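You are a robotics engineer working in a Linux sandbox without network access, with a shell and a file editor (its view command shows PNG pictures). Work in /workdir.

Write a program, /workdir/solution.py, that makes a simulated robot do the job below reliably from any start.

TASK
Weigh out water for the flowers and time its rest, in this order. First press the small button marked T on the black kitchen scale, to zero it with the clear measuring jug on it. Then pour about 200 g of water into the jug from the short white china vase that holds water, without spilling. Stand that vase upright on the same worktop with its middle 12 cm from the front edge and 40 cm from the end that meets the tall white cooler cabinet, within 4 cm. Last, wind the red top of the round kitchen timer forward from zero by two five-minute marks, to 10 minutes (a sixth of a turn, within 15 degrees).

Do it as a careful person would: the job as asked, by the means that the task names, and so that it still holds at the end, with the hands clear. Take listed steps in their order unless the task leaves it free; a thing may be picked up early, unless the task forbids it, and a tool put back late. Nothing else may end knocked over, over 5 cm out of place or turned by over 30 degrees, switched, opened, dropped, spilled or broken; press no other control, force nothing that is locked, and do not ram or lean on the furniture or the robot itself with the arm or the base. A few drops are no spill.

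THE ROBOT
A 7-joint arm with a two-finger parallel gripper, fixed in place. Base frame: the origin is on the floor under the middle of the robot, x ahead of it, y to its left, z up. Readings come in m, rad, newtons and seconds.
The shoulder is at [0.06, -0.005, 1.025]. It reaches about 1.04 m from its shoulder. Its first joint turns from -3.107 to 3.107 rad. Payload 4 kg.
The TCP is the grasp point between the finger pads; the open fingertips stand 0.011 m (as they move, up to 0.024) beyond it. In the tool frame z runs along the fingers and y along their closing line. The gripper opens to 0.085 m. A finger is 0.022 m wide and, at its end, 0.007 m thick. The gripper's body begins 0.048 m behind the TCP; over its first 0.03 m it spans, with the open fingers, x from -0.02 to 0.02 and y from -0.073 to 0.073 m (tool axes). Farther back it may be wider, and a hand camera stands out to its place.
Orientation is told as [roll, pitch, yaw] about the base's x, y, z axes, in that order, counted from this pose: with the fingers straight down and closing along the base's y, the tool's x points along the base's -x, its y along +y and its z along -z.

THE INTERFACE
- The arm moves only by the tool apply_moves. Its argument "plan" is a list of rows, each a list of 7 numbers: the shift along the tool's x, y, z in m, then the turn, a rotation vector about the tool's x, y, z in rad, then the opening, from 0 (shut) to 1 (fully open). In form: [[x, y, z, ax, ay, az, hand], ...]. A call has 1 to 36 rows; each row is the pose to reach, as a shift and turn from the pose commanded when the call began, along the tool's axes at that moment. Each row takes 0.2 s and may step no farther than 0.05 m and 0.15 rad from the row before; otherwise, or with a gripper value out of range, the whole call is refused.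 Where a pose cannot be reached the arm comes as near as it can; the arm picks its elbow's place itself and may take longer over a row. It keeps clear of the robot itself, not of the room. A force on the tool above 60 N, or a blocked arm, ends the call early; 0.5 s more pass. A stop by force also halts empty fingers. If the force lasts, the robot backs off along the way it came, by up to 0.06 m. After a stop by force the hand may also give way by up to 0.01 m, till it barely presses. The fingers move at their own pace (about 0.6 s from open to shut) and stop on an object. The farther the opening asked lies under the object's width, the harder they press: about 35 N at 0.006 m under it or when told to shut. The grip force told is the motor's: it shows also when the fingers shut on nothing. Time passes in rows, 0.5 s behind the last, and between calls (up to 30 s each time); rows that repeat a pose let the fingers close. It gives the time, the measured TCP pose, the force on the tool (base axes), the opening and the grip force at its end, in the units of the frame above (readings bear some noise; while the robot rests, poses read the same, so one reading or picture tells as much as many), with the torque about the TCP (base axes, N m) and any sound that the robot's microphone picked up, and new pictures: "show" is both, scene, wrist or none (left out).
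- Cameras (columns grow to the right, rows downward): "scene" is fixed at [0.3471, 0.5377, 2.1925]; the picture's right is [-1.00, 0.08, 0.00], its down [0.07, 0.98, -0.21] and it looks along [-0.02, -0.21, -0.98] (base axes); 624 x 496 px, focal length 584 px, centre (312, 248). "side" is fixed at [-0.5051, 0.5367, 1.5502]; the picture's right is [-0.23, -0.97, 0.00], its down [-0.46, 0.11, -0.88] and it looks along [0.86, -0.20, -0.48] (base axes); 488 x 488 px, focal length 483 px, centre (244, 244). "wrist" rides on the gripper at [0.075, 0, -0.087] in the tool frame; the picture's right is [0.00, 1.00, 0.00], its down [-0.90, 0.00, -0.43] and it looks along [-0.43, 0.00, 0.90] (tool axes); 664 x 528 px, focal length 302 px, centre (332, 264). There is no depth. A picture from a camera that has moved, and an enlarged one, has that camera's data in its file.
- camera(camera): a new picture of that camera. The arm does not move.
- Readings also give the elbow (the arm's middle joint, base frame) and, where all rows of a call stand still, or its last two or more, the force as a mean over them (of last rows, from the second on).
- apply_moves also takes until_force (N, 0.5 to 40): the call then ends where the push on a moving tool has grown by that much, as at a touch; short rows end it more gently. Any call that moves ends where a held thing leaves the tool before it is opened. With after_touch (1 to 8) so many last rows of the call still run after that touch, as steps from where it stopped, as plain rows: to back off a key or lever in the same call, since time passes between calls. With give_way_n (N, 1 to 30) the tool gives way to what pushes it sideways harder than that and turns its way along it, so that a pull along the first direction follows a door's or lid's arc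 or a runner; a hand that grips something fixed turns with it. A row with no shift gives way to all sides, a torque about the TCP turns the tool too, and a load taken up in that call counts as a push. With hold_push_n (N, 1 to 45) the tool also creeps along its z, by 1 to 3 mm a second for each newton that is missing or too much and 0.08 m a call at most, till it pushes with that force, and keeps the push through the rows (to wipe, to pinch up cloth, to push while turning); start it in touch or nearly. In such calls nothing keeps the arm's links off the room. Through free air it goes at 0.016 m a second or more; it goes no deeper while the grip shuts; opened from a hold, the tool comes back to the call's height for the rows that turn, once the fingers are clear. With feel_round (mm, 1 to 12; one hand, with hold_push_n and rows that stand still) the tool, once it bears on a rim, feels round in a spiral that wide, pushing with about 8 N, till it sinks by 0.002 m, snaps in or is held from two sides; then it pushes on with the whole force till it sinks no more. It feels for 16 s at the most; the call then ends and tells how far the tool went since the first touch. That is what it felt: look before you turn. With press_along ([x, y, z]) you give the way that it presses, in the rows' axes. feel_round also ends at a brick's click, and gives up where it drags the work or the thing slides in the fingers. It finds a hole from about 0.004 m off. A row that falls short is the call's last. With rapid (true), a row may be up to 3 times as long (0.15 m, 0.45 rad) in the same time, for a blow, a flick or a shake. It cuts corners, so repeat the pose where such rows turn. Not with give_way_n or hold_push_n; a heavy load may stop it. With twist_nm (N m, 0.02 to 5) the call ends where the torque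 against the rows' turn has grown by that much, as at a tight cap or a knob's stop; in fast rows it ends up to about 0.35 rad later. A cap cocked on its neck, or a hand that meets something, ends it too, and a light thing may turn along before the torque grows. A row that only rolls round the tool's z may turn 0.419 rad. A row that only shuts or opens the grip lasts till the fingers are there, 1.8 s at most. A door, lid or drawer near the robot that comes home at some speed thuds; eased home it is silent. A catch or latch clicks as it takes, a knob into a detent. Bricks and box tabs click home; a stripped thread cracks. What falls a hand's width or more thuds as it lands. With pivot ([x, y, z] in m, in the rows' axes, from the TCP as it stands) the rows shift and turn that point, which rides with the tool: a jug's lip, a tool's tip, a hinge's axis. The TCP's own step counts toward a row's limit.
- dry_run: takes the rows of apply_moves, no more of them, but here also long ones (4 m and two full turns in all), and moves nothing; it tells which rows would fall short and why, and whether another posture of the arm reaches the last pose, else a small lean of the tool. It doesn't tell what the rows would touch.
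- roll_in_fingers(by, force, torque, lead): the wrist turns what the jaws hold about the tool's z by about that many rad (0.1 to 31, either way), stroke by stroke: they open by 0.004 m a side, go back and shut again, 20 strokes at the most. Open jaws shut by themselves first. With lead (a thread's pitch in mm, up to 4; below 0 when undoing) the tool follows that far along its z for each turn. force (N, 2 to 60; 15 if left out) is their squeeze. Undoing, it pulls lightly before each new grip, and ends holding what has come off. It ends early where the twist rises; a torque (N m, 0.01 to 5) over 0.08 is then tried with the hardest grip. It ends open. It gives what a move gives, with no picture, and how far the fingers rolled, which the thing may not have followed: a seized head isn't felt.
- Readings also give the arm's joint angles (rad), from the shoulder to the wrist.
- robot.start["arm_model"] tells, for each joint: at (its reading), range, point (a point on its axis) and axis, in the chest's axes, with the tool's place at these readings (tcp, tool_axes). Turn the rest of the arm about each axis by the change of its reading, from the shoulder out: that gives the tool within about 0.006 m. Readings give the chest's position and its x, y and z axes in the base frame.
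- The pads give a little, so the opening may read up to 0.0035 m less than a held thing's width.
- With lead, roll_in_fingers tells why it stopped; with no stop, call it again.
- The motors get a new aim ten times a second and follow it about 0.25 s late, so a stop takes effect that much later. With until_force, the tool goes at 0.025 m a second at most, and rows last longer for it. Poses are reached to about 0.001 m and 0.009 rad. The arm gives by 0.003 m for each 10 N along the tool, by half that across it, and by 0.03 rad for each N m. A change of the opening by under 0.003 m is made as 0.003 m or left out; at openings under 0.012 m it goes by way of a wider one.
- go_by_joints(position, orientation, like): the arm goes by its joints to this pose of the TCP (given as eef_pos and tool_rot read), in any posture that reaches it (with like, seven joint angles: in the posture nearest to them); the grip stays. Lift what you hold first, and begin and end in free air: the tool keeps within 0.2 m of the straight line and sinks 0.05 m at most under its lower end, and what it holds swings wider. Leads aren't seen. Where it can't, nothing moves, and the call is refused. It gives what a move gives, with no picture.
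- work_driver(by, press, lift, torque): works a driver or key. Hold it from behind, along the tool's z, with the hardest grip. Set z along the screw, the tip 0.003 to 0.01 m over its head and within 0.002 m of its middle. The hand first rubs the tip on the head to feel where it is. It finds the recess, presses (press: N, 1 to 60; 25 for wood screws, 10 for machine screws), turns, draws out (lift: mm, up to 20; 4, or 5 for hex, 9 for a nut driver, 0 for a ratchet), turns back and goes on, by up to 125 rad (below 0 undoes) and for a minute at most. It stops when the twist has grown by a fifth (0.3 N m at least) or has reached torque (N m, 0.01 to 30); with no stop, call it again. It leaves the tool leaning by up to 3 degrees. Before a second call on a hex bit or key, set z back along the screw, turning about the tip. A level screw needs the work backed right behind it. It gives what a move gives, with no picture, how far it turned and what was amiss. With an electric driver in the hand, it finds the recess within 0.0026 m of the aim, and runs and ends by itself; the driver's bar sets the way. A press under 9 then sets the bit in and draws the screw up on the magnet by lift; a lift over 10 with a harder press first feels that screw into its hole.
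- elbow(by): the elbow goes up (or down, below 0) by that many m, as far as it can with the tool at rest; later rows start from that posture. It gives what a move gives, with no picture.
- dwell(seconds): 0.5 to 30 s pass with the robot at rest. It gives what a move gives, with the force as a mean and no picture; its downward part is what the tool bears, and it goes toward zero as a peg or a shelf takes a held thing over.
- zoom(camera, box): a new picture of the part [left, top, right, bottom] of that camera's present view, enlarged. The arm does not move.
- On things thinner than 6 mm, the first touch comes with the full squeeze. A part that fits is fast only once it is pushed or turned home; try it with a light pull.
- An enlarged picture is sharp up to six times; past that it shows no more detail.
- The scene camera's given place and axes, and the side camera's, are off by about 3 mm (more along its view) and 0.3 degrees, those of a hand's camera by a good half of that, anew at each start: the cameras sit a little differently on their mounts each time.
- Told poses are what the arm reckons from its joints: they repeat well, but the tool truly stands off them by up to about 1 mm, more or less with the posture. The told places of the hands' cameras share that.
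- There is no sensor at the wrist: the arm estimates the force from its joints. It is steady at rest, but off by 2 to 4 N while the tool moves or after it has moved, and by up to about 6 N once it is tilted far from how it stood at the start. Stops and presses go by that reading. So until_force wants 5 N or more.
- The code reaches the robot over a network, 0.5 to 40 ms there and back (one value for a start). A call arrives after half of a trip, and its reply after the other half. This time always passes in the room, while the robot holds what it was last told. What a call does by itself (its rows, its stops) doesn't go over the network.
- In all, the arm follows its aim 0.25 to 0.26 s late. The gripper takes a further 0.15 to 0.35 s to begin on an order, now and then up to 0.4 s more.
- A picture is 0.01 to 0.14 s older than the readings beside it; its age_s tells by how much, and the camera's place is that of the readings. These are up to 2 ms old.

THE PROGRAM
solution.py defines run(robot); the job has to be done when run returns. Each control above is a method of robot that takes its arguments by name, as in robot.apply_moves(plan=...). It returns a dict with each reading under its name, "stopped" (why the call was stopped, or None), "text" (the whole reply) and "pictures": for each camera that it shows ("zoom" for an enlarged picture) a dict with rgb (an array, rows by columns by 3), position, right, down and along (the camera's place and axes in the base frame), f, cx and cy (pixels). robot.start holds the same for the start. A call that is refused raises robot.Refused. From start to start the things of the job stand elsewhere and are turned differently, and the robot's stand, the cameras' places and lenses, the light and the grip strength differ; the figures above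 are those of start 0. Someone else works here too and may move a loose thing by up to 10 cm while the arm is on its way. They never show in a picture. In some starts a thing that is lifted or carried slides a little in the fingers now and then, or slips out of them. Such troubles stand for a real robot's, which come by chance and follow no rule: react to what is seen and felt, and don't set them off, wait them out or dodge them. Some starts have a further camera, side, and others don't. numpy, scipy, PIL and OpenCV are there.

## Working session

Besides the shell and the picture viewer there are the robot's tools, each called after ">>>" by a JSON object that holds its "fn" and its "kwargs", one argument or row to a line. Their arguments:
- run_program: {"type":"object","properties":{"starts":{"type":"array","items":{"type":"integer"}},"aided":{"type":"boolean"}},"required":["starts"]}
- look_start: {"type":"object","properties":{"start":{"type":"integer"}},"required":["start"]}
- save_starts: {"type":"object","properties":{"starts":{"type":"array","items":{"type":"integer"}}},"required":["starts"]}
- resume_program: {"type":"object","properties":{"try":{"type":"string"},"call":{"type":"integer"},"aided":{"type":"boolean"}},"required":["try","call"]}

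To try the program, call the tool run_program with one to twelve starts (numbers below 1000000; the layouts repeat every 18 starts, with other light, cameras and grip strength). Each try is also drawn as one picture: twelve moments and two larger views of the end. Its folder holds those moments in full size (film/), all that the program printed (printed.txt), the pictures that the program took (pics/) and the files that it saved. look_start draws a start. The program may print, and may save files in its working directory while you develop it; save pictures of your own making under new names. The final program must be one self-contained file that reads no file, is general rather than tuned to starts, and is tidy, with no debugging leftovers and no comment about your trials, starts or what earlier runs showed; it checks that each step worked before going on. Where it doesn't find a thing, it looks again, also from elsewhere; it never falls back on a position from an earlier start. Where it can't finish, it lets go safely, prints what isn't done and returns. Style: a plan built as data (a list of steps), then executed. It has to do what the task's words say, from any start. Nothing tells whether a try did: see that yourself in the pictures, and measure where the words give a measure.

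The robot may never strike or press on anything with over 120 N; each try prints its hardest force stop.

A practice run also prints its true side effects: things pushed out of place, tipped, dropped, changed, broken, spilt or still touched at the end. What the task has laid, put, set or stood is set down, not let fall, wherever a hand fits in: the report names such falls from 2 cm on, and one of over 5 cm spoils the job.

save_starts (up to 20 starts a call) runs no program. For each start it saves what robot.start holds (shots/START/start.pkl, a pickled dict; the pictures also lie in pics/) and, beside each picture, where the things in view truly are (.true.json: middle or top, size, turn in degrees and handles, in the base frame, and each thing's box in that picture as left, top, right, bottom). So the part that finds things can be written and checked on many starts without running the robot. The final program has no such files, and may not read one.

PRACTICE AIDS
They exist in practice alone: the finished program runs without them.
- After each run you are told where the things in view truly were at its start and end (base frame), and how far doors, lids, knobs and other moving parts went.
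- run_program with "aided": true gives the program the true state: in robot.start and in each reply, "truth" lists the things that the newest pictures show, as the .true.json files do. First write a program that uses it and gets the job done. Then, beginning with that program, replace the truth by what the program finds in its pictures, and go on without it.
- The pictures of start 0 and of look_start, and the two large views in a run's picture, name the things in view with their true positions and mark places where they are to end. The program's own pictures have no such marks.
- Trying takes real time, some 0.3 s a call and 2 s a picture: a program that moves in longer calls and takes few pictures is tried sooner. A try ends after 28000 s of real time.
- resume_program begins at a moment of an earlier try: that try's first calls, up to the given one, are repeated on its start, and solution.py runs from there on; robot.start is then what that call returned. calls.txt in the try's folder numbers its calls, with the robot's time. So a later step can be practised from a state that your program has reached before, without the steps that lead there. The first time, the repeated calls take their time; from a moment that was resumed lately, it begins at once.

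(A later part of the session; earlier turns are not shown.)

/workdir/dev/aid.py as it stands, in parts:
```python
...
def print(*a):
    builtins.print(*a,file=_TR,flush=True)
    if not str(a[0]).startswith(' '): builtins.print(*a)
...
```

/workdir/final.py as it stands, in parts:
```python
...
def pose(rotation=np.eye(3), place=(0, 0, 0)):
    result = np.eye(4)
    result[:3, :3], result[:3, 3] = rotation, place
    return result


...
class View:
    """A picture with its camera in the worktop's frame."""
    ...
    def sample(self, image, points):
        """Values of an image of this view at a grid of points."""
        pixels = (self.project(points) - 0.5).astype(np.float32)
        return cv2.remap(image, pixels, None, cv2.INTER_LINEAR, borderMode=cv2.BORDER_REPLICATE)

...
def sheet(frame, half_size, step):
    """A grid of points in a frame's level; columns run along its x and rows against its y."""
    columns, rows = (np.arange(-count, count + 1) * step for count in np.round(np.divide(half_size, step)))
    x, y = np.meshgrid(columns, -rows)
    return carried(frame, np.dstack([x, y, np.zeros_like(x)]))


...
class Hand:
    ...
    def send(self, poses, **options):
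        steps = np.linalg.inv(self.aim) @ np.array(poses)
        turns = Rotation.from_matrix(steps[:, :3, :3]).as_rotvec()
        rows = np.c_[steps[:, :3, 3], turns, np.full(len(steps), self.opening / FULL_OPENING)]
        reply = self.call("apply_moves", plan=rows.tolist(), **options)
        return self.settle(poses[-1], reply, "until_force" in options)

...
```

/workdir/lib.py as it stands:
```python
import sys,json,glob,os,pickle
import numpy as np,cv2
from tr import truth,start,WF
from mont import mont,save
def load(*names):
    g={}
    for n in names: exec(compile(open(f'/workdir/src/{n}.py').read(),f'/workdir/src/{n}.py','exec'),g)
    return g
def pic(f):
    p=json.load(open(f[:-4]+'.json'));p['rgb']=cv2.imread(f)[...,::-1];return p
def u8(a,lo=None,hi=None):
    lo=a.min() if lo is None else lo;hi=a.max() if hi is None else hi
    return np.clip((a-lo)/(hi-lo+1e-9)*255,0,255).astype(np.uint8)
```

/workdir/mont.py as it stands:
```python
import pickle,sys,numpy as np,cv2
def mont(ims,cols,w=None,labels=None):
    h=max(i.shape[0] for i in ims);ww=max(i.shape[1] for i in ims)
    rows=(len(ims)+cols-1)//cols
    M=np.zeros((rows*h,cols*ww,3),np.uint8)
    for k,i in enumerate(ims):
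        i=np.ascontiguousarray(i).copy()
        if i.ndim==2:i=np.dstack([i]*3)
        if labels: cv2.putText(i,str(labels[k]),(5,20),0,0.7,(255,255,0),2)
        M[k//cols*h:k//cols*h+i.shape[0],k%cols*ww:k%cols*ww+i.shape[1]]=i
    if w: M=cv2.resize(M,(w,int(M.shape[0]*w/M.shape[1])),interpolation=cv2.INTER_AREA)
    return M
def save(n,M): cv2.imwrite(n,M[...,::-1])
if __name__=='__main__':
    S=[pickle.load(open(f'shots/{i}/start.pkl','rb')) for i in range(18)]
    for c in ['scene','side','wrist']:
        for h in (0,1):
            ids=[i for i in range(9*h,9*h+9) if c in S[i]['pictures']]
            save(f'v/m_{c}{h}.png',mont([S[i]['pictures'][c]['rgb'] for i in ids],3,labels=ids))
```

```bash
cd /workdir; f(){ grep -v "find\|dwell" runs/010_start$1/trace.txt | sed 's/ T \[[^]]*\]//; s/apply_moves/mv/; s/np.float64//g' | cut -c1-190; }; echo ==9; f 9 | sed -n '14,75p'; echo ==7; f 7 | sed -n '12,85p'
```

```text
==9
     display scene 0
  #18 mv t=36.9 tcp [-0.129  0.035  1.153] w 0.0432 F [0.2 1.2 0.7] q [-0.11  0.31 -0.01  1.2  -0.34  1.57  1.4 ]  
   pours 4.1s [((1.4), (40, 0)), ((1.55), (40, 0)), ((1.74), (40, 0))]
  #19 go_by_joints t=45.1 tcp [-0.292  0.138  1.189] w 0.0432 F [0.4 1.7 0.4] q [ 0.1   0.35 -0.53  1.04  0.03  1.59  0.59]  
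  #20 go_by_joints t=48.0 tcp [-0.481  0.178  1.272] w 0.0432 F [ 0.8  2.1 -0.8] q [ 0.31  0.38 -1.    0.9   0.36  1.59 -0.21]  
  #21 go_by_joints t=51.4 tcp [-0.49   0.255  1.124] w 0.0432 F [0.9 1.3 0.5] q [ 0.53  0.65 -1.06  1.03  0.86  1.52 -1.13]  
   way -30 cost 4.62 own 2.02 of 16 planned q [ 0.52  0.68 -1.13  1.03  0.91  1.55 -1.15]
  #23 mv t=52.3 tcp [-0.489  0.255  1.105] w 0.0432 F [0.9 0.9 0.1] q [ 0.52  0.66 -1.05  1.09  0.86  1.47 -1.16]  
  #25 mv t=55.5 tcp [-0.49   0.255  1.055] w 0.0432 F [0.9 0.3 1.2] q [ 0.49  0.68 -1.03  1.24  0.87  1.34 -1.22]  
  #26 mv t=56.6 tcp [-0.49   0.255  1.055] w 0.0132 F [0.9 0.3 1.3] q [ 0.49  0.67 -1.03  1.24  0.87  1.34 -1.22]  
  #27 mv t=57.8 tcp [-0.49   0.254  1.055] w 0.0073 F [-0.7  0.5  1.5] q [ 0.5   0.68 -1.02  1.23  0.87  1.35 -1.22]  
  #28 mv t=59.3 tcp [-0.489  0.254  1.073] w 0.0073 F [ 0.8  0.3 -6. ] q [ 0.49  0.67 -1.05  1.18  0.87  1.4  -1.2 ]  
     in hand [-0.0007  0.0019  0.0016] tilt 1 cmd 0.3 [0.927, 1.09]
  #30 mv t=63.9 tcp [-0.316  0.09   1.076] w 0.0057 F [0.6 2.9 0.1] q [-0.62  0.61 -1.7   1.71  0.67  1.18 -0.38]  
     in hand [-0.0062  0.009  -0.0179] tilt 6 cmd 0.4 [0.907, 1.079]
   pours 0.3s [((1.34), (40, 0))]
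  #32 mv t=69.5 tcp [-0.07   0.043  1.226] w 0.0051 F [ 0.3  1.1 -7.5] q [-0.9   0.47 -1.76  1.47  1.08  1.37  0.1 ]  
     in hand [-0.0115  0.0095 -0.021 ] tilt 32 cmd 40.0 [1.024, 1.223]
  #34 mv t=72.3 tcp [-0.07   0.178  1.226] w 0.0051 F [ 0.  -0.2 -8.1] q [-0.26  0.6  -1.35  1.11  1.24  1.48  0.09]  
     in hand [-0.0115  0.009  -0.0219] tilt 32 cmd 39.9 [1.024, 1.223]
  #36 mv t=73.1 tcp [-0.07   0.178  1.226] w 0.0051 F [ 0.  -0.3 -8.1] q [-0.26  0.6  -1.35  1.11  1.24  1.48  0.09]  
     in hand [-0.011   0.0093 -0.0213] tilt 32 cmd 39.9 [1.024, 1.223]
     display scene None
     display side 0
  #41 mv t=79.1 tcp [-0.075  0.177  1.217] w 0.0051 F [ 0.4  1.3 -7.3] q [-0.26  0.58 -1.34  1.24  1.32  1.44 -0.01]  
     display scene None
     display side 0
  #45 mv t=85.1 tcp [-0.081  0.178  1.21 ] w 0.0051 F [ 0.8  0.8 -7.3] q [-0.24  0.55 -1.29  1.36  1.4   1.4  -0.1 ]  
     display scene None
     display side 0
  #49 mv t=91.2 tcp [-0.088  0.177  1.205] w 0.0057 F [ 0.   0.6 -6.7] q [-0.2   0.52 -1.24  1.46  1.49  1.39 -0.2 ]  
     display scene 0
  #52 mv t=96.9 tcp [-0.095  0.178  1.201] w 0.0065 F [ 0.6  0.3 -5.6] q [-0.14  0.52 -1.2   1.55  1.6   1.42 -0.3 ]  
     display scene 170
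  #55 mv t=101.2 tcp [-0.098  0.178  1.199] w 0.0065 F [ 0.6  0.  -7.8] q [-0.13  0.52 -1.19  1.57  1.62  1.43 -0.32]  
     display scene 35
  #58 mv t=106.9 tcp [-0.107  0.178  1.196] w 0.0067 F [ 0.7  0.9 -4. ] q [-0.06  0.52 -1.13  1.66  1.72  1.47 -0.41]  
     display scene 264
  #61 mv t=113.4 tcp [-0.069  0.177  1.226] w 0.0049 F [-0.2  1.5 -6.1] q [-0.26  0.61 -1.37  1.11  1.25  1.49  0.08]  
     in hand [-0.0128  0.0082 -0.0224] tilt 31 cmd 40.1 [1.023, 1.221]
  #63 mv t=114.2 tcp [-0.069  0.177  1.226] w 0.0049 F [ 0.3  1.1 -6.6] q [-0.26  0.61 -1.37  1.11  1.25  1.49  0.08]  
     in hand [-0.0127  0.0082 -0.0224] tilt 31 cmd 40.0 [1.023, 1.221]
  #65 mv t=117.0 tcp [-0.07   0.043  1.226] w 0.0043 F [ 1.3 -0.3 -7.1] q [-0.91  0.46 -1.75  1.47  1.06  1.35  0.11]  
     in hand [-0.0139  0.0055 -0.0267] tilt 31 cmd 40.0 [1.021, 1.216]
  #67 mv t=122.4 tcp [-0.327  0.095  1.102] w 0.0097 F [-8.9 10.2 49.7] q [-0.62  0.57 -1.73  1.66  0.63  1.2  -0.35]  
     in hand [ 0.0597 -0.0058 -0.0431] tilt 42 cmd 2.1 [0.899, 1.088]
Could not pour the water: a move fell short.
  #69 mv t=123.4 tcp [-0.327  0.097  1.105] w 0.0081 F [0.1 1.9 2. ] q [-0.62  0.57 -1.72  1.64  0.62  1.21 -0.34] stopped in row 2: the force on the tool passed its limit at 60 N (the readi
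     in hand [ 0.0582 -0.0059 -0.0454] tilt 40 cmd 1.9 [0.899, 1.089]
While letting go: a move was stopped: stopped in row 2: the force on the tool passed its limit at 60 N (the readings are from after the stop); the commanded pose is now the measured one.
  #72 mv t=125.4 tcp [-0.326  0.097  1.105] w 0.0432 F [ 0.9  1.8 -0.1] q [-0.61  0.57 -1.72  1.64  0.62  1.21 -0.34]  
   pours 3.7s [((1.33), (40, 0)), ((1.38), (40, 0)), ((1.91), (40, 0))]
  #73 go_by_joints t=132.2 tcp [-0.368  0.187  1.231] w 0.0432 F [ 1.5  1.8 -1.4] q [-0.3   0.33 -1.25  1.25  0.24  1.19 -0.51]  
  #74 go_by_joints t=134.2 tcp [-0.276  0.072  1.125] w 0.0432 F [0.6 1.9 0.4] q [-0.08  0.36 -0.75  1.26  0.18  1.59 -0.37]  
   way -30 cost 2.83 own 0.42 of 18 planned q [-0.08  0.36 -0.75  1.26  0.19  1.59 -0.37]
   pours 3.6s [((1.38), (40, 0)), ((1.5), (40, 0)), ((2.02), (40, 0))]
  #76 go_by_joints t=140.9 tcp [-0.364  0.03   1.195] w 0.0432 F [1.5 2.3 0.3] q [-0.11  0.18 -0.88  1.25  0.09  1.71 -0.04]  
  #77 go_by_joints t=142.0 tcp [-0.322  0.044  1.125] w 0.0432 F [1.4 1.4 0.6] q [-0.11  0.29 -0.85  1.36  0.16  1.58  0.07]  
   way 0 cost 2.61 own 0.36 of 16 planned q [-0.11  0.3  -0.84  1.36  0.16  1.59  0.07]
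  #79 mv t=143.0 tcp [-0.322  0.044  1.105] w 0.0429 F [0.5 0.6 0.5] q [-0.12  0.3  -0.84  1.42  0.16  1.52  0.07]  
  #81 mv t=146.3 tcp [-0.322  0.044  1.054] w 0.0429 F [1.9 1.3 1.1] q [-0.12  0.32 -0.83  1.56  0.18  1.37  0.06]  
  #82 mv t=147.6 tcp [-0.322  0.044  1.054] w 0.0127 F [1.8 1.3 1.1] q [-0.12  0.32 -0.83  1.56  0.18  1.37  0.06]  
==7
  #14 go_by_joints t=29.3 tcp [-0.081 -0.005  1.192] w 0.0 F [-1.  -0.5 -1.4] q [-1.02  0.02 -0.11  1.46 -0.26  1.35 -0.1 ]  
  #15 go_by_joints t=34.3 tcp [-0.13   0.035  1.153] w 0.0 F [-0.9 -0.5 -1.3] q [-0.81  0.17  0.02  1.38 -0.34  1.51  1.36]  
   way None cost 0.76 own 0.59 of 72 planned q [-0.76  0.17  0.08  1.39 -0.36  1.51  1.37]
     display scene 0
  #19 mv t=36.0 tcp [-0.13   0.035  1.153] w 0.0425 F [-0.9 -0.4 -1.3] q [-0.81  0.17  0.02  1.38 -0.34  1.51  1.36]  
   pours 4.2s [((1.89), (40, -30)), ((1.95), (40, -30)), ((2.87), (40, -30))]
  #20 go_by_joints t=44.2 tcp [-0.176  0.116  1.222] w 0.0425 F [-0.8 -0.4 -1.3] q [-0.06  0.21  0.89  1.27 -0.71  1.59  0.95]  
  #21 go_by_joints t=47.3 tcp [-0.274  0.155  1.366] w 0.0425 F [-0.2 -0.9 -0.9] q [ 0.79  0.23  1.84  1.16 -1.05  1.66  0.54]  
  #22 go_by_joints t=49.3 tcp [-0.48   0.159  1.124] w 0.0425 F [ 0.4  0.4 -1.9] q [ 1.21  0.73  1.9   1.5  -0.94  1.57  0.52]  
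   way 0 cost 4.32 own 1.96 of 16 planned q [ 1.19  0.76  1.94  1.5  -0.99  1.62  0.55]
  #24 mv t=50.3 tcp [-0.479  0.159  1.105] w 0.0425 F [-0.4 -0.6 -0.4] q [ 1.22  0.74  1.89  1.56 -0.96  1.52  0.55]  
  #26 mv t=53.5 tcp [-0.479  0.159  1.054] w 0.0425 F [-0.4 -0.8  0. ] q [ 1.22  0.79  1.84  1.69 -1.01  1.42  0.62]  
  #27 mv t=54.7 tcp [-0.479  0.159  1.055] w 0.0125 F [-0.4 -0.6  0. ] q [ 1.22  0.79  1.84  1.69 -1.01  1.42  0.62]  
  #28 mv t=55.8 tcp [-0.479  0.158  1.054] w 0.007 F [-0.4 -0.3 -0.8] q [ 1.23  0.8   1.84  1.69 -1.    1.43  0.61]  
  #29 mv t=57.1 tcp [-0.479  0.159  1.073] w 0.007 F [-0.5 -0.3 -8.7] q [ 1.22  0.78  1.86  1.64 -0.99  1.47  0.6 ]  
     in hand [-0.0012  0.0026  0.0016] tilt 1 cmd 0.3 [0.928, 1.091]
  #31 mv t=60.7 tcp [-0.315  0.09   1.073] w 0.007 F [-0.4 -0.3 -8.8] q [ 1.07  0.56  1.96  1.84 -0.83  1.39  0.99]  
     in hand [-0.0017  0.0032  0.0021] tilt 1 cmd 0.3 [0.928, 1.091]
   pours 0.3s [((1.92), (40, -30))]
  #33 mv t=66.4 tcp [-0.07   0.043  1.225] w 0.007 F [-0.4 -0.5 -9. ] q [ 0.96  0.51  2.17  1.62 -0.54  1.1   1.3 ]  
     in hand [-0.002   0.006  -0.0022] tilt 38 cmd 39.9 [1.041, 1.248]
  #35 mv t=69.2 tcp [-0.07   0.178  1.226] w 0.007 F [-1.2  0.2 -8.7] q [ 0.57  0.64  1.76  1.29 -0.64  1.2   1.1 ]  
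     in hand [-0.0014  0.0059 -0.0017] tilt 38 cmd 39.9 [1.041, 1.248]
  #37 mv t=72.6 tcp [-0.081  0.138  1.226] w 0.007 F [-1.2 -0.5 -7.5] q [ 0.5   0.83  1.9   1.12 -0.56  1.5   0.61]  
     in hand [-0.0015  0.005  -0.0021] tilt 38 cmd 40.1 [1.041, 1.248]
     display scene None
     display side 0
  #42 mv t=78.8 tcp [-0.085  0.14   1.217] w 0.007 F [-1.4  0.5 -7.9] q [ 0.55  0.9   1.93  1.17 -0.52  1.44  0.61]  
     display scene None
     display side 0
  #46 mv t=85.0 tcp [-0.091  0.144  1.21 ] w 0.007 F [-0.8 -0.7 -7.5] q [ 0.58  0.98  1.96  1.21 -0.5   1.39  0.62]  
     display scene None
     display side None
     display wrist None
  #52 mv t=90.8 tcp [-0.08   0.138  1.225] w 0.007 F [-1.  -0.8 -7.7] q [ 0.5   0.83  1.9   1.12 -0.56  1.5   0.61]  
     in hand [-0.0025  0.0056 -0.0019] tilt 38 cmd 40.2 [1.041, 1.248]
  #54 mv t=94.4 tcp [-0.069  0.178  1.226] w 0.007 F [-1.3  0.2 -7.7] q [ 0.57  0.64  1.76  1.29 -0.64  1.2   1.09]  
     in hand [-0.0022  0.0059 -0.0016] tilt 38 cmd 40.1 [1.042, 1.248]
  #56 mv t=97.2 tcp [-0.07   0.043  1.226] w 0.007 F [-0.5 -0.5 -8.2] q [ 0.96  0.51  2.17  1.62 -0.53  1.1   1.3 ]  
     in hand [-0.0013  0.0059 -0.0018] tilt 38 cmd 39.9 [1.041, 1.248]
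     display scene 0
  #59 mv t=98.2 tcp [-0.07   0.043  1.226] w 0.007 F [-0.6 -0.5 -8.2] q [ 0.96  0.51  2.17  1.62 -0.53  1.1   1.3 ]  
     in hand [-0.0015  0.0058 -0.0019] tilt 38 cmd 39.9 [1.041, 1.248]
  #61 mv t=101.0 tcp [-0.069  0.178  1.226] w 0.007 F [-1.1 -0.9 -8. ] q [ 0.57  0.63  1.75  1.29 -0.62  1.19  1.09]  
     in hand [-0.002   0.0062 -0.0015] tilt 38 cmd 40.0 [1.041, 1.248]
  #63 mv t=104.4 tcp [-0.08   0.138  1.226] w 0.007 F [-0.3 -0.4 -7.9] q [ 0.5   0.83  1.88  1.11 -0.54  1.49  0.6 ]  
     in hand [-0.002   0.005  -0.0017] tilt 38 cmd 40.1 [1.042, 1.249]
  #65 mv t=111.8 tcp [-0.097  0.147  1.206] w 0.007 F [-0.4  0.8 -7.6] q [ 0.62  1.05  1.98  1.25 -0.46  1.33  0.61]  
     display scene 0
  #68 mv t=117.4 tcp [-0.103  0.151  1.2  ] w 0.007 F [-0.1 -0.8 -6. ] q [ 0.65  1.13  1.99  1.28 -0.42  1.28  0.6 ]  
     display scene 3
  #71 mv t=123.0 tcp [-0.111  0.155  1.196] w 0.007 F [-0.8 -1.1 -6.2] q [ 0.67  1.2   2.    1.31 -0.39  1.24  0.58]  
     display scene 87
  #74 mv t=128.8 tcp [-0.118  0.159  1.192] w 0.007 F [-0.8 -0.7 -5.7] q [ 0.68  1.29  2.02  1.34 -0.37  1.21  0.58]  
     display scene 184
  #77 mv t=132.7 tcp [-0.119  0.16   1.192] w 0.007 F [ 0.2 -1.2 -5.2] q [ 0.68  1.29  2.02  1.34 -0.37  1.21  0.58]  
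     display scene 205
  #80 mv t=139.8 tcp [-0.08   0.138  1.227] w 0.0066 F [-1.   0.2 -6.1] q [ 0.5   0.83  1.89  1.11 -0.55  1.49  0.61]  
     in hand [-0.0027  0.0086 -0.0034] tilt 39 cmd 40.3 [1.04, 1.248]
  #82 mv t=143.2 tcp [-0.069  0.178  1.226] w 0.0059 F [-1.2 -0.4 -6.1] q [ 0.57  0.63  1.74  1.29 -0.62  1.18  1.08]  
     in hand [-0.0025  0.0146 -0.0052] tilt 39 cmd 40.0 [1.037, 1.246]
  #84 mv t=146.0 tcp [-0.07   0.043  1.226] w 0.0059 F [-0.6  0.7 -6.5] q [ 0.97  0.5   2.17  1.62 -0.52  1.09  1.29]  
     in hand [-0.0031  0.0142 -0.005 ] tilt 39 cmd 40.0 [1.038, 1.247]
  #86 mv t=151.5 tcp [-0.315  0.09   1.073] w 0.0055 F [-0.3 -0.2 -5.6] q [ 1.09  0.53  1.94  1.85 -0.82  1.36  0.97]  
     in hand [-0.0024  0.0181 -0.0073] tilt 12 cmd 0.1 [0.908, 1.094]
     display scene None
     display side 201
The scale shows 201 g.
  #90 mv t=154.1 tcp [-0.356  0.12   1.073] w 0.0055 F [ 0.5  0.1 -7.5] q [ 1.09  0.61  1.89  1.78 -0.88  1.4   0.88]  
     in hand [-0.0022  0.0179 -0.0068] tilt 12 cmd 0.1 [0.908, 1.093]
  #92 mv t=154.9 tcp [-0.355  0.12   1.073] w 0.0055 F [ 0.1  0.4 -7.6] q [ 1.09  0.61  1.9   1.78 -0.88  1.4   0.88]  
     in hand [-0.0025  0.017  -0.007 ] tilt 12 cmd 0.1 [0.908, 1.094]
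  #94 mv t=156.5 tcp [-0.355  0.12   1.068] w 0.0055 F [-0.6 -0.1 -6.1] q [ 1.09  0.61  1.89  1.8  -0.88  1.38  0.88] stopped in row 5: the force on the tool changed by as much as was asked;
  #95 mv t=157.7 tcp [-0.356  0.12   1.069] w 0.0133 F [0.2 0.  0.2] q [ 1.09  0.61  1.89  1.8  -0.88  1.38  0.88]  
```

```bash
cd /workdir; for i in 1 2 3 4 5 8; do echo == $i; grep "way -\?[0-9]* cost\|in hand\|display\|pours 0" runs/010_start$i/trace.txt | sed 's/np.float64//g; s/ planned.*//; s/in hand//; s/ *display/ D/; s/  */ /g; s/\[[0-9.]*, [0-9.]*\]$//' | tr '\n' '|' ; echo; done; echo; tail -32 runs/010_start4/trace.txt | cut -c1-170 | head -20
```

```text
== 1
 D scene 0| way -90 cost 4.87 own 0.54 of 11| [ 0.0002 -0.0003 0.0003] tilt 0 cmd 0.5 | [-0.0001 -0.001 -0.0001] tilt 0 cmd 0.1 | pours 0.3s [((3.72), (40, 15))]| [-0.0009 -0.0002 0.0008] tilt 40 cmd 40.1 | [-0.0001 -0. 0.0004] tilt 40 cmd 40.1 | [-0.0008 -0.0001 0.0008] tilt 40 cmd 40.1 | D scene 0| D scene 0| D scene None| D side 0| D scene None| D side 0| D scene None| D side 9| D scene 93| D scene 187| D scene 206| [-0.0006 -0.0001 0.0011] tilt 39 cmd 40.3 | [-0.0008 -0.0007 0.0009] tilt 39 cmd 39.9 | [-0.0009 -0.0009 0.001 ] tilt 39 cmd 39.9 | [-0.0004 -0.0006 0.0003] tilt 0 cmd 0.3 | D scene None| D side 206| [-0.0011 -0.0006 -0.0004] tilt 1 cmd 0.2 | [-0.001 -0.0005 0. ] tilt 0 cmd 0.2 |
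== 2
 D scene 0| way -30 cost 5.46 own 2.02 of 15| [-0.0001 0.0018 0.0014] tilt 1 cmd 0.4 | [-0.0002 0.0019 0.001 ] tilt 1 cmd 0.1 | pours 0.3s [((3.05), (40, -30))]| [-0.0009 0.0017 0.0013] tilt 38 cmd 39.9 | [-0.0002 0.002 0.0009] tilt 38 cmd 39.9 | [-0.0009 0.0019 0.0009] tilt 38 cmd 40.2 | D scene 0| D scene None| D side 0| D scene None| D side 0| D scene None| D side 0| D scene 0| D scene 38| D scene 127| D scene 192| D scene 209| [-0.0029 0.0036 0.0038] tilt 36 cmd 40.3 | [-0.0039 0.0035 0.0039] tilt 35 cmd 40.0 | [-0.0039 0.0038 0.0039] tilt 35 cmd 40.0 | [-0.0005 0.0028 0.0008] tilt 2 cmd 0.1 | D scene None| D side None| D wrist 209| [-0.0002 0.0027 0.0009] tilt 2 cmd 0.1 | [-0.0005 0.003 0.0005] tilt 2 cmd 0.1 |
== 3
 D scene None| D side 0| way -30 cost 2.59 own 0.42 of 13| [ 0.0002 -0.0006 0.0006] tilt 0 cmd 0.2 | [-0.0009 -0.001 0.0003] tilt 0 cmd 0.1 | pours 0.3s [((1.89), (40, 0))]| [-0.001 -0.0004 0.0001] tilt 39 cmd 39.8 | [-0.0015 -0.0009 0.0011] tilt 39 cmd 40.0 | [-0.0012 -0.0007 0.0016] tilt 39 cmd 40.0 | D scene 0| D scene 0| D scene 0| D scene 0| D scene 5| D scene 95| D scene 188| D scene 207| [-0.0013 -0.0004 0.0016] tilt 39 cmd 40.2 | [-0.0017 -0.0007 0.0007] tilt 39 cmd 40.2 | [-0.0012 -0.0007 0.0012] tilt 39 cmd 40.1 | [-0.0004 -0.0021 -0.0002] tilt 1 cmd 0.2 | D scene 205| [-0.0008 -0.0016 0.0002] tilt 1 cmd 0.2 | [-0.0003 -0.0009 -0.0001] tilt 1 cmd 0.2 |
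== 4
 D scene 0| way 0 cost 4.14 own 0.36 of 15| [-0.0003 0. 0.0005] tilt 0 cmd 0.2 | [-0.0004 0.0002 0.0003] tilt 0 cmd 0.1 | pours 0.3s [((3.52), (40, 0))]| [-0.0015 0.0015 0.0008] tilt 40 cmd 40.1 | [-0.0013 0.0006 0.0014] tilt 39 cmd 40.1 | [-0.0011 0.0007 0.0015] tilt 39 cmd 40.1 | D scene 0| D scene 0| D scene None| D side 0| D scene None| D side 0| D scene 4| D scene 93| D scene 186| D scene 208| [-0.0016 0.0004 0.0018] tilt 39 cmd 40.2 | [-0.0016 0.0012 0.0018] tilt 39 cmd 40.0 | [-0.0023 0.0007 0.0018] tilt 39 cmd 40.1 | [-0.001 0.0012 0.0004] tilt 1 cmd 0.2 | D scene None| D side 206| [-0.0008 0.0007 0.0008] tilt 1 cmd 0.2 | [-0.0004 0.0003 0.0004] tilt 1 cmd 0.2 |
== 5
 D scene 0| way 30 cost 4.07 own 0.42 of 17| [ 0.0004 -0.001 0.0001] tilt 0 cmd 0.3 | [ 0.0005 -0.0004 0.0004] tilt 0 cmd 0.2 | pours 0.3s [((3.39), (40, 0))]| [ 0.0001 -0.0002 0.0013] tilt 40 cmd 40.0 | [-0.0002 -0.0005 0.0007] tilt 40 cmd 40.0 | [-0.0002 -0.0005 0.0007] tilt 40 cmd 40.0 | D scene 0| D scene None| D side 0| D scene None| D side 0| D scene None| D side 0| D scene 0| D scene 94| D scene 188| D scene 207| [-0.0012 -0.0008 0.0019] tilt 39 cmd 40.2 | [-0.0006 -0.0006 0.0015] tilt 39 cmd 40.0 | [-0.0013 -0.0008 -0.0005] tilt 39 cmd 40.0 | [ 0.0002 -0.0016 -0.0007] tilt 1 cmd 0.2 | D scene None| D side 204| [ 0.0003 -0.0014 -0.0013] tilt 1 cmd 0.2 | [-0.0001 -0.0014 -0.0006] tilt 1 cmd 0.1 |
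== 8
 D scene 0| way -60 cost 5.45 own 0.48 of 15| [-0.0001 0.0008 -0.0202] tilt 1 cmd 0.1 | [-0.0016 0.0012 -0.0183] tilt 0 cmd 0.2 | pours 0.3s [((4.65), (52, 0))]| [-0.0022 0.0007 -0.017 ] tilt 50 cmd 51.8 | [-0.0025 0.0009 -0.0168] tilt 50 cmd 51.9 | [-0.0026 0.0005 -0.0177] tilt 50 cmd 51.8 | D scene None| D side 0| D scene None| D side 0| D scene 3| D scene 86| D scene 181| D scene 205| [-0.0027 0.0015 -0.018 ] tilt 51 cmd 52.3 | [-0.0026 0.0007 -0.0176] tilt 50 cmd 51.9 | [-0.003 0.0011 -0.0181] tilt 50 cmd 51.9 | [-0.0015 0.0021 -0.019 ] tilt 1 cmd 0.3 | D scene 204| [-0.0014 0.0011 -0.0189] tilt 0 cmd 0.3 | [-0.0014 0.0011 -0.0189] tilt 0 cmd 0.3 |

Could not wind the timer: there is no clear way for the arm.
     find timer scene [-0.657   0.2088] 
  #104 apply_moves t=176.4 tcp [-0.656  0.194  1.125] w 0.0852 F [ 0.2  0.4 -4.1] T [ 0.07 -0.22  0.  ] q [ 1.44  0.56  0.19  0.87  0.02  1.49 -0.52]  
Could not wind the timer: there is no clear way for the arm.
     find timer scene [-0.657   0.2088] 
  #106 apply_moves t=179.0 tcp [-0.656  0.194  1.125] w 0.0852 F [ 0.1  0.4 -3.9] T [ 0.06 -0.22  0.  ] q [ 1.44  0.56  0.19  0.87  0.02  1.49 -0.52]  
Could not wind the timer: there is no clear way for the arm.
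     find timer scene [-0.657   0.2088] 
  #108 apply_moves t=181.7 tcp [-0.656  0.194  1.125] w 0.0852 F [ 0.2  0.5 -4.1] T [ 0.06 -0.23  0.  ] q [ 1.44  0.56  0.19  0.87  0.02  1.49 -0.52]  
  #109 go_by_joints t=185.3 tcp [-0.125  0.08   1.245] w 0.0852 F [ 1.2  1.6 -0.8] T [-0.2   0.24 -0.07] q [ 1.01  0.34  0.98  0.98 -0.09  1.66 -0.24]  
  #110 go_by_joints t=188.0 tcp [-0.006 -0.381  1.292] w 0.0852 F [ 0.1 -0.1 -1.7] T [ 0.08 -0.08 -0.07] q [ 0.6   0.11  1.77  1.09 -0.18  1.83  0.01]  
  #111 go_by_joints t=190.5 tcp [-0.117 -0.011  1.185] w 0.0852 F [ 0.5  0.4 -2.8] T [ 0.13 -0.26  0.17] q [ 1.23 -0.06  1.3   1.53 -0.29  1.35  0.52]  
  #112 go_by_joints t=193.4 tcp [-0.546  0.018  1.125] w 0.0852 F [-2.   0.9 -4.5] T [ 0.33 -0.32 -0.16] q [ 2.02 -0.28  0.95  1.96 -0.34  0.86  0.96]  
   way None cost 0.63 own 0.39 of 129 planned q [ 2.01 -0.28  0.94  1.97 -0.34  0.86  0.97]
  #116 go_by_joints t=199.7 tcp [-0.258 -0.11   1.284] w 0.0852 F [-0.9  2.8 -2.4] T [-0.44 -0.14 -0.03] q [ 0.27 -0.14 -0.16  1.22  0.11  1.94  1.  ]  
  #117 go_by_joints t=202.3 tcp [-0.379  0.101  1.228] w 0.0852 F [-0.2  1.9 -1.9] T [-0.36 -0.3   0.11] q [ 0.65  0.21 -0.28  1.06  0.12  1.69  0.63]  
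  #118 go_by_joints t=204.2 tcp [-0.646  0.198  1.125] w 0.0852 F [-0.5 -0.1 -3.1] T [ 0.1  -0.08 -0.04] q [ 1.04  0.56 -0.37  0.9   0.13  1.45  0.25]  
   way (105, 15) cost 0.75 own 0.30 of 48 planned q [ 1.05  0.57 -0.36  0.9   0.12  1.45  0.26]
     find timer wrist [-0.657   0.2088] 
     find timer wrist [-0.657   0.2088] 
```

```bash
cd /workdir; f(){ grep -v "find\|dwell" runs/010_start$1/trace.txt | sed 's/apply_moves/mv/; s/np.float64//g; s/ q \[.*//' | cut -c1-190; }; f 8 | sed -n '22,36p'; echo; f 2 | sed -n '24,72p' | grep -v display
cat > lg.py <<'E'
from lib import *
def log(run):
    d=pickle.load(open(f'/workdir/runs/{run}/log.pkl','rb'))
    for e in d['log']:
        e['run']=run
    return d['log']
def picture(e):
    p=dict(e['pic']);p['rgb']=cv2.imdecode(p['png'],1);return p
E
python3 - <<'E'
from lg import *
ims=[];L=[]
for r,ns in (('010_start8',None),('010_start9',None),('010_start2',None)):
    es=[e for e in log(r) if e['cam']=='wrist' and e['hold'] is not None and e['kind']=='camera']
    for e in [es[k] for k in (0,1,3,5)]: ims.append(picture(e)['rgb']);L.append(f"{r[-6:]} #{e['n']}")
save('v/a.png',mont(ims,4,w=1900,labels=L))
E
```

```text
  #25 mv t=53.8 tcp [-0.494  0.137  1.055] w 0.006 F [-0.7  1.8 -0.1] T [-0.56 -0.12  0.16]
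  #26 mv t=55.2 tcp [-0.493  0.137  1.075] w 0.006 F [-1.2 -0.4 -2.9] T [-0.49 -0.01  0.05]
     in hand [-0.0001  0.0008 -0.0202] tilt 1 cmd 0.1 [0.91, 1.071]
  #28 mv t=61.4 tcp [-0.316  0.09   1.074] w 0.0055 F [-1.2  1.7 -1.2] T [-0.33 -0.08  0.  ]
     in hand [-0.0016  0.0012 -0.0183] tilt 0 cmd 0.2 [0.91, 1.071]
   pours 0.3s [((4.65), (52, 0))]
  #30 mv t=67.3 tcp [-0.081  0.043  1.21 ] w 0.0055 F [ 0.4  0.  -8.5] T [ 0.2   0.22 -0.1 ]
     in hand [-0.0022  0.0007 -0.017 ] tilt 50 cmd 51.8 [1.022, 1.224]
  #32 mv t=70.1 tcp [-0.081  0.178  1.21 ] w 0.0055 F [-1.2 -0.6 -7.1] T [0.22 0.2  0.07]
     in hand [-0.0025  0.0009 -0.0168] tilt 50 cmd 51.9 [1.022, 1.224]
  #34 mv t=70.8 tcp [-0.081  0.178  1.21 ] w 0.0055 F [-1.3 -0.2 -8.7] T [0.09 0.09 0.04]
     in hand [-0.0026  0.0005 -0.0177] tilt 50 cmd 51.8 [1.021, 1.223]
     display scene None
     display side 0
  #39 mv t=76.9 tcp [-0.089  0.178  1.205] w 0.0055 F [ 0.4  0.8 -7.9] T [ 0.11  0.22 -0.16]

     in hand [-0.0001  0.0018  0.0014] tilt 1 cmd 0.4 [0.928, 1.09]
  #28 mv t=59.4 tcp [-0.316  0.09   1.073] w 0.0072 F [ 0.  -0.6 -7.6] T [-0.18  0.02  0.04]
     in hand [-0.0002  0.0019  0.001 ] tilt 1 cmd 0.1 [0.928, 1.091]
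   pours 0.3s [((3.05), (40, -30))]
  #30 mv t=65.0 tcp [-0.069  0.042  1.226] w 0.0072 F [ 0.  -0.4 -7.3] T [-0.03  0.24 -0.22]
     in hand [-0.0009  0.0017  0.0013] tilt 38 cmd 39.9 [1.043, 1.252]
  #32 mv t=67.8 tcp [-0.069  0.178  1.226] w 0.0072 F [-1.1 -0.9 -6.5] T [ 0.22  0.17 -0.07]
     in hand [-0.0002  0.002   0.0009] tilt 38 cmd 39.9 [1.044, 1.252]
  #34 mv t=71.3 tcp [-0.08   0.138  1.225] w 0.0072 F [ 0.5 -0.3 -7.5] T [ 0.12  0.16 -0.04]
     in hand [-0.0009  0.0019  0.0009] tilt 38 cmd 40.2 [1.043, 1.252]
  #38 mv t=77.1 tcp [-0.085  0.14   1.217] w 0.0072 F [ 0.5 -0.8 -6.9] T [0.24 0.12 0.03]
  #42 mv t=83.2 tcp [-0.09   0.144  1.21 ] w 0.0072 F [-0.1 -0.1 -8.7] T [-0.09  0.07 -0.05]
  #46 mv t=89.2 tcp [-0.096  0.147  1.204] w 0.0072 F [-1.   0.1 -7.3] T [ 0.24  0.2  -0.01]
  #50 mv t=95.3 tcp [-0.104  0.151  1.2  ] w 0.0079 F [-1.2 -0.3 -6. ] T [0.25 0.25 0.15]
  #53 mv t=101.0 tcp [-0.111  0.155  1.196] w 0.0084 F [-0.4 -1.9 -6.2] T [0.43 0.36 0.19]
  #56 mv t=106.8 tcp [-0.118  0.159  1.192] w 0.0084 F [-0.1 -0.4 -7.2] T [ 0.2  -0.01 -0.02]
  #59 mv t=111.8 tcp [-0.124  0.163  1.189] w 0.0084 F [ 0.3 -1.  -5.4] T [0.28 0.24 0.01]
  #62 mv t=115.5 tcp [-0.124  0.163  1.189] w 0.0084 F [ 0.  -1.3 -4.8] T [0.33 0.17 0.05]
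  #65 mv t=123.0 tcp [-0.08   0.138  1.225] w 0.0084 F [-0.2  1.  -4.9] T [-0.1   0.08 -0.15]
     in hand [-0.0029  0.0036  0.0038] tilt 36 cmd 40.3 [1.044, 1.252]
  #67 mv t=126.4 tcp [-0.069  0.178  1.226] w 0.0084 F [-0.3 -0.3 -4.1] T [-0.07  0.2  -0.07]
     in hand [-0.0039  0.0035  0.0039] tilt 35 cmd 40.0 [1.044, 1.252]
  #69 mv t=129.2 tcp [-0.07   0.042  1.226] w 0.0079 F [ 0.1 -0.9 -5.1] T [0.16 0.23 0.09]
     in hand [-0.0039  0.0038  0.0039] tilt 35 cmd 40.0 [1.044, 1.252]
  #71 mv t=134.6 tcp [-0.315  0.09   1.072] w 0.0072 F [ 1.3 -2.4 -4.4] T [0.1  0.25 0.04]
     in hand [-0.0005  0.0028  0.0008] tilt 2 cmd 0.1 [0.926, 1.09]
The scale shows 209 g.
  #77 mv t=137.7 tcp [-0.356  0.121  1.072] w 0.0072 F [-0.3 -1.6 -5.5] T [ 0.05 -0.13  0.07]
     in hand [-0.0002  0.0027  0.0009] tilt 2 cmd 0.1 [0.926, 1.09]
  #79 mv t=138.5 tcp [-0.355  0.12   1.072] w 0.0072 F [ 0.3 -1.3 -5.2] T [ 0.   -0.06  0.08]
     in hand [-0.0005  0.003   0.0005] tilt 2 cmd 0.1 [0.926, 1.09]
  #81 mv t=141.7 tcp [-0.355  0.119  1.055] w 0.0072 F [ 0.5 -1.4 -6.3] T [0.03 0.04 0.07]
  #82 mv t=142.8 tcp [-0.355  0.12   1.056] w 0.0132 F [ 0.3 -0.7  0.1] T [ 0.26  0.23 -0.03]
  #83 mv t=144.3 tcp [-0.355  0.12   1.056] w 0.0432 F [ 0.  -1.6 -0.7] T [ 0.26  0.14 -0.02]
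```

View /workdir/v/a.png

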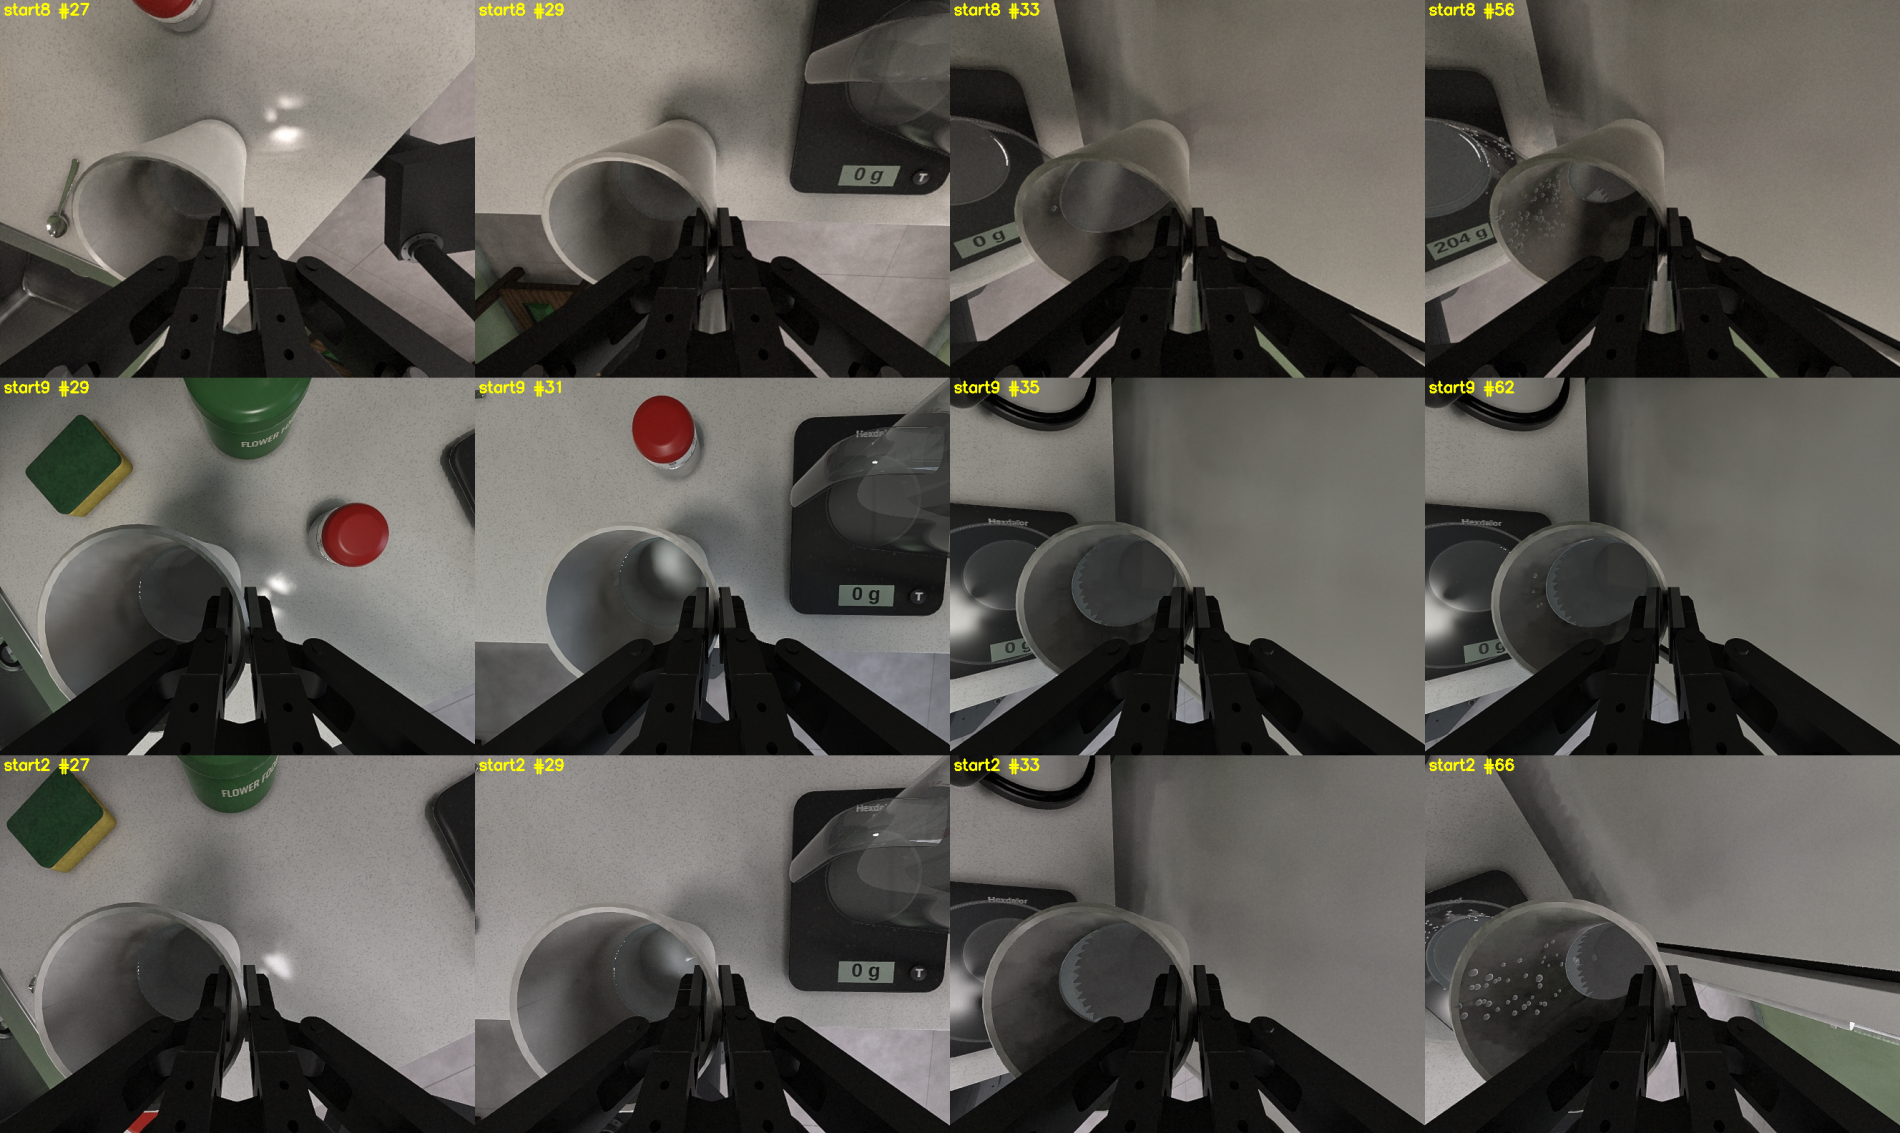

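```bash
cd /workdir; ls runs/010_start2/film; python3 - <<'E'
from lg import *
ims=[];L=[]
es=[e for e in log('010_start2') if 55<=e['n']<=86]
print([(e['n'],e['cam'],e['kind']) for e in es])
for e in es:
    if e['n'] in(58,61,64,66,68,70,72,74,85): ims.append(cv2.resize(picture(e)['rgb'],(600,480)));L.append(f"#{e['n']} {e['cam']}")
save('v/a.png',mont(ims,3,w=1800,labels=L))
E
```

```text
00_0s.png
01_6s.png
02_19s.png
03_33s.png
04_59s.png
05_71s.png
06_89s.png
07_101s.png
08_123s.png
09_147s.png
10_164s.png
11_189s.png
[(55, 'scene', 'zoom'), (58, 'scene', 'zoom'), (61, 'scene', 'zoom'), (64, 'scene', 'zoom'), (66, 'wrist', 'camera'), (68, 'wrist', 'camera'), (70, 'wrist', 'camera'), (72, 'wrist', 'camera'), (73, 'scene', 'zoom'), (74, 'side', 'zoom'), (75, 'wrist', 'camera'), (76, 'wrist', 'zoom'), (78, 'wrist', 'camera'), (80, 'wrist', 'camera'), (85, 'wrist', 'camera'), (86, 'scene', 'camera')]
```

View /workdir/v/a.png

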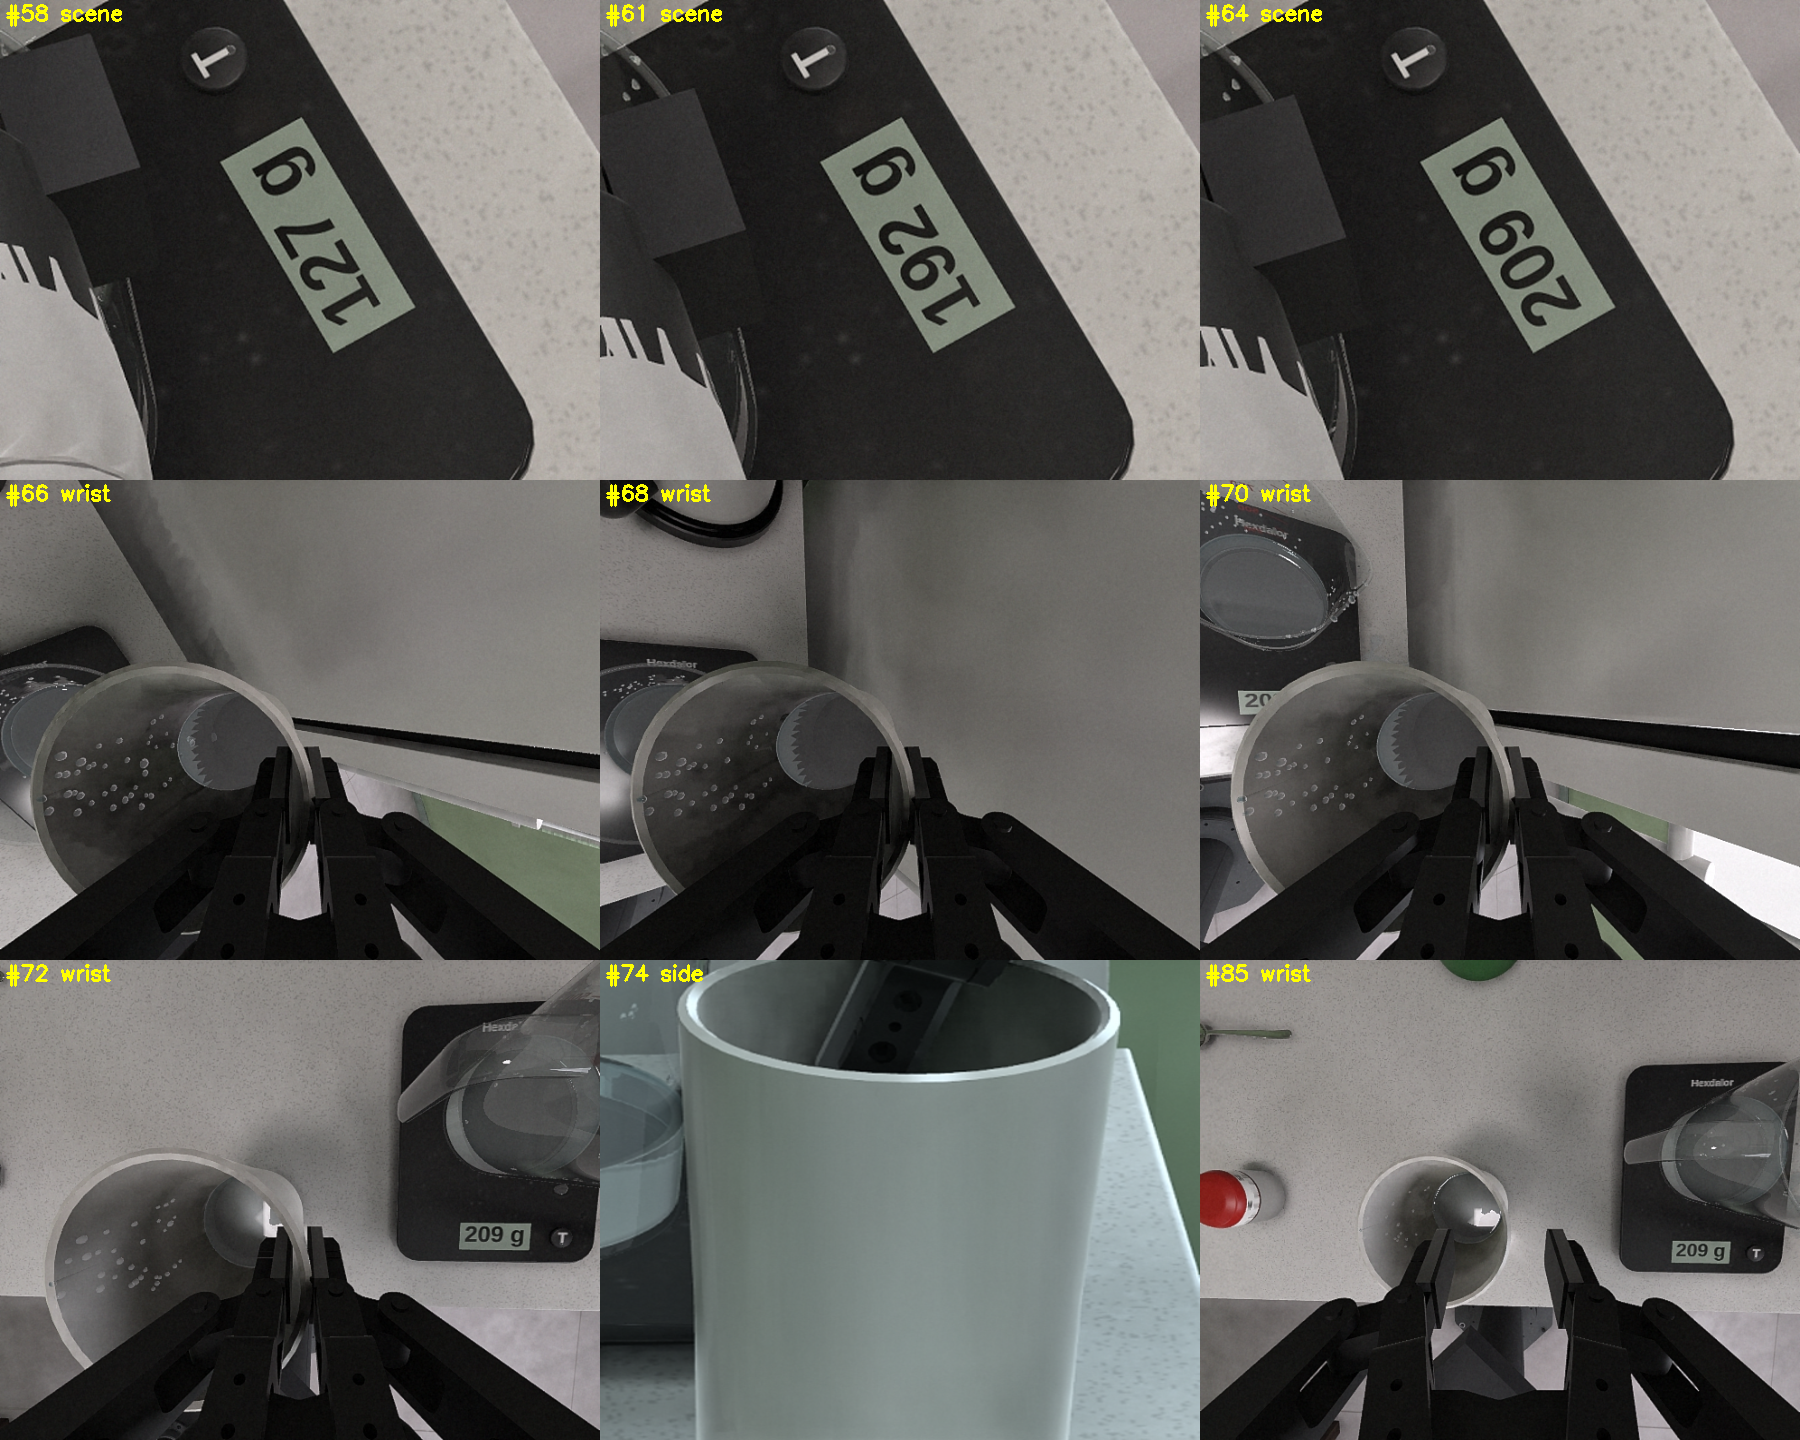

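```bash
cd /workdir; python3 - <<'E'
from lg import *
globals().update(load('a_head','c0_view'))
ims=[];L=[]
for r in ['009_start0']+[f'010_start{i}' for i in (1,2,3,4,5,7,8)]:
    es=[e for e in log(r) if e['cam']=='wrist' and e['hold'] is not None and e['kind']=='camera']
    Wi=np.linalg.inv(es[0]['to_base'])
    es=[e for e in es if abs((Wi@e['tool'])[0,3]+.315)<.01]
    v=View(picture(es[-1]),Wi);P=sheet(pose(place=[-.13,.16,.928]),[.14,.14],.0006)
    ims.append(u8(v.sample(v.rgb,P),0,160));L.append(r)
save('v/a.png',mont(ims,4,labels=L))
E
```

```text
(no output)
```

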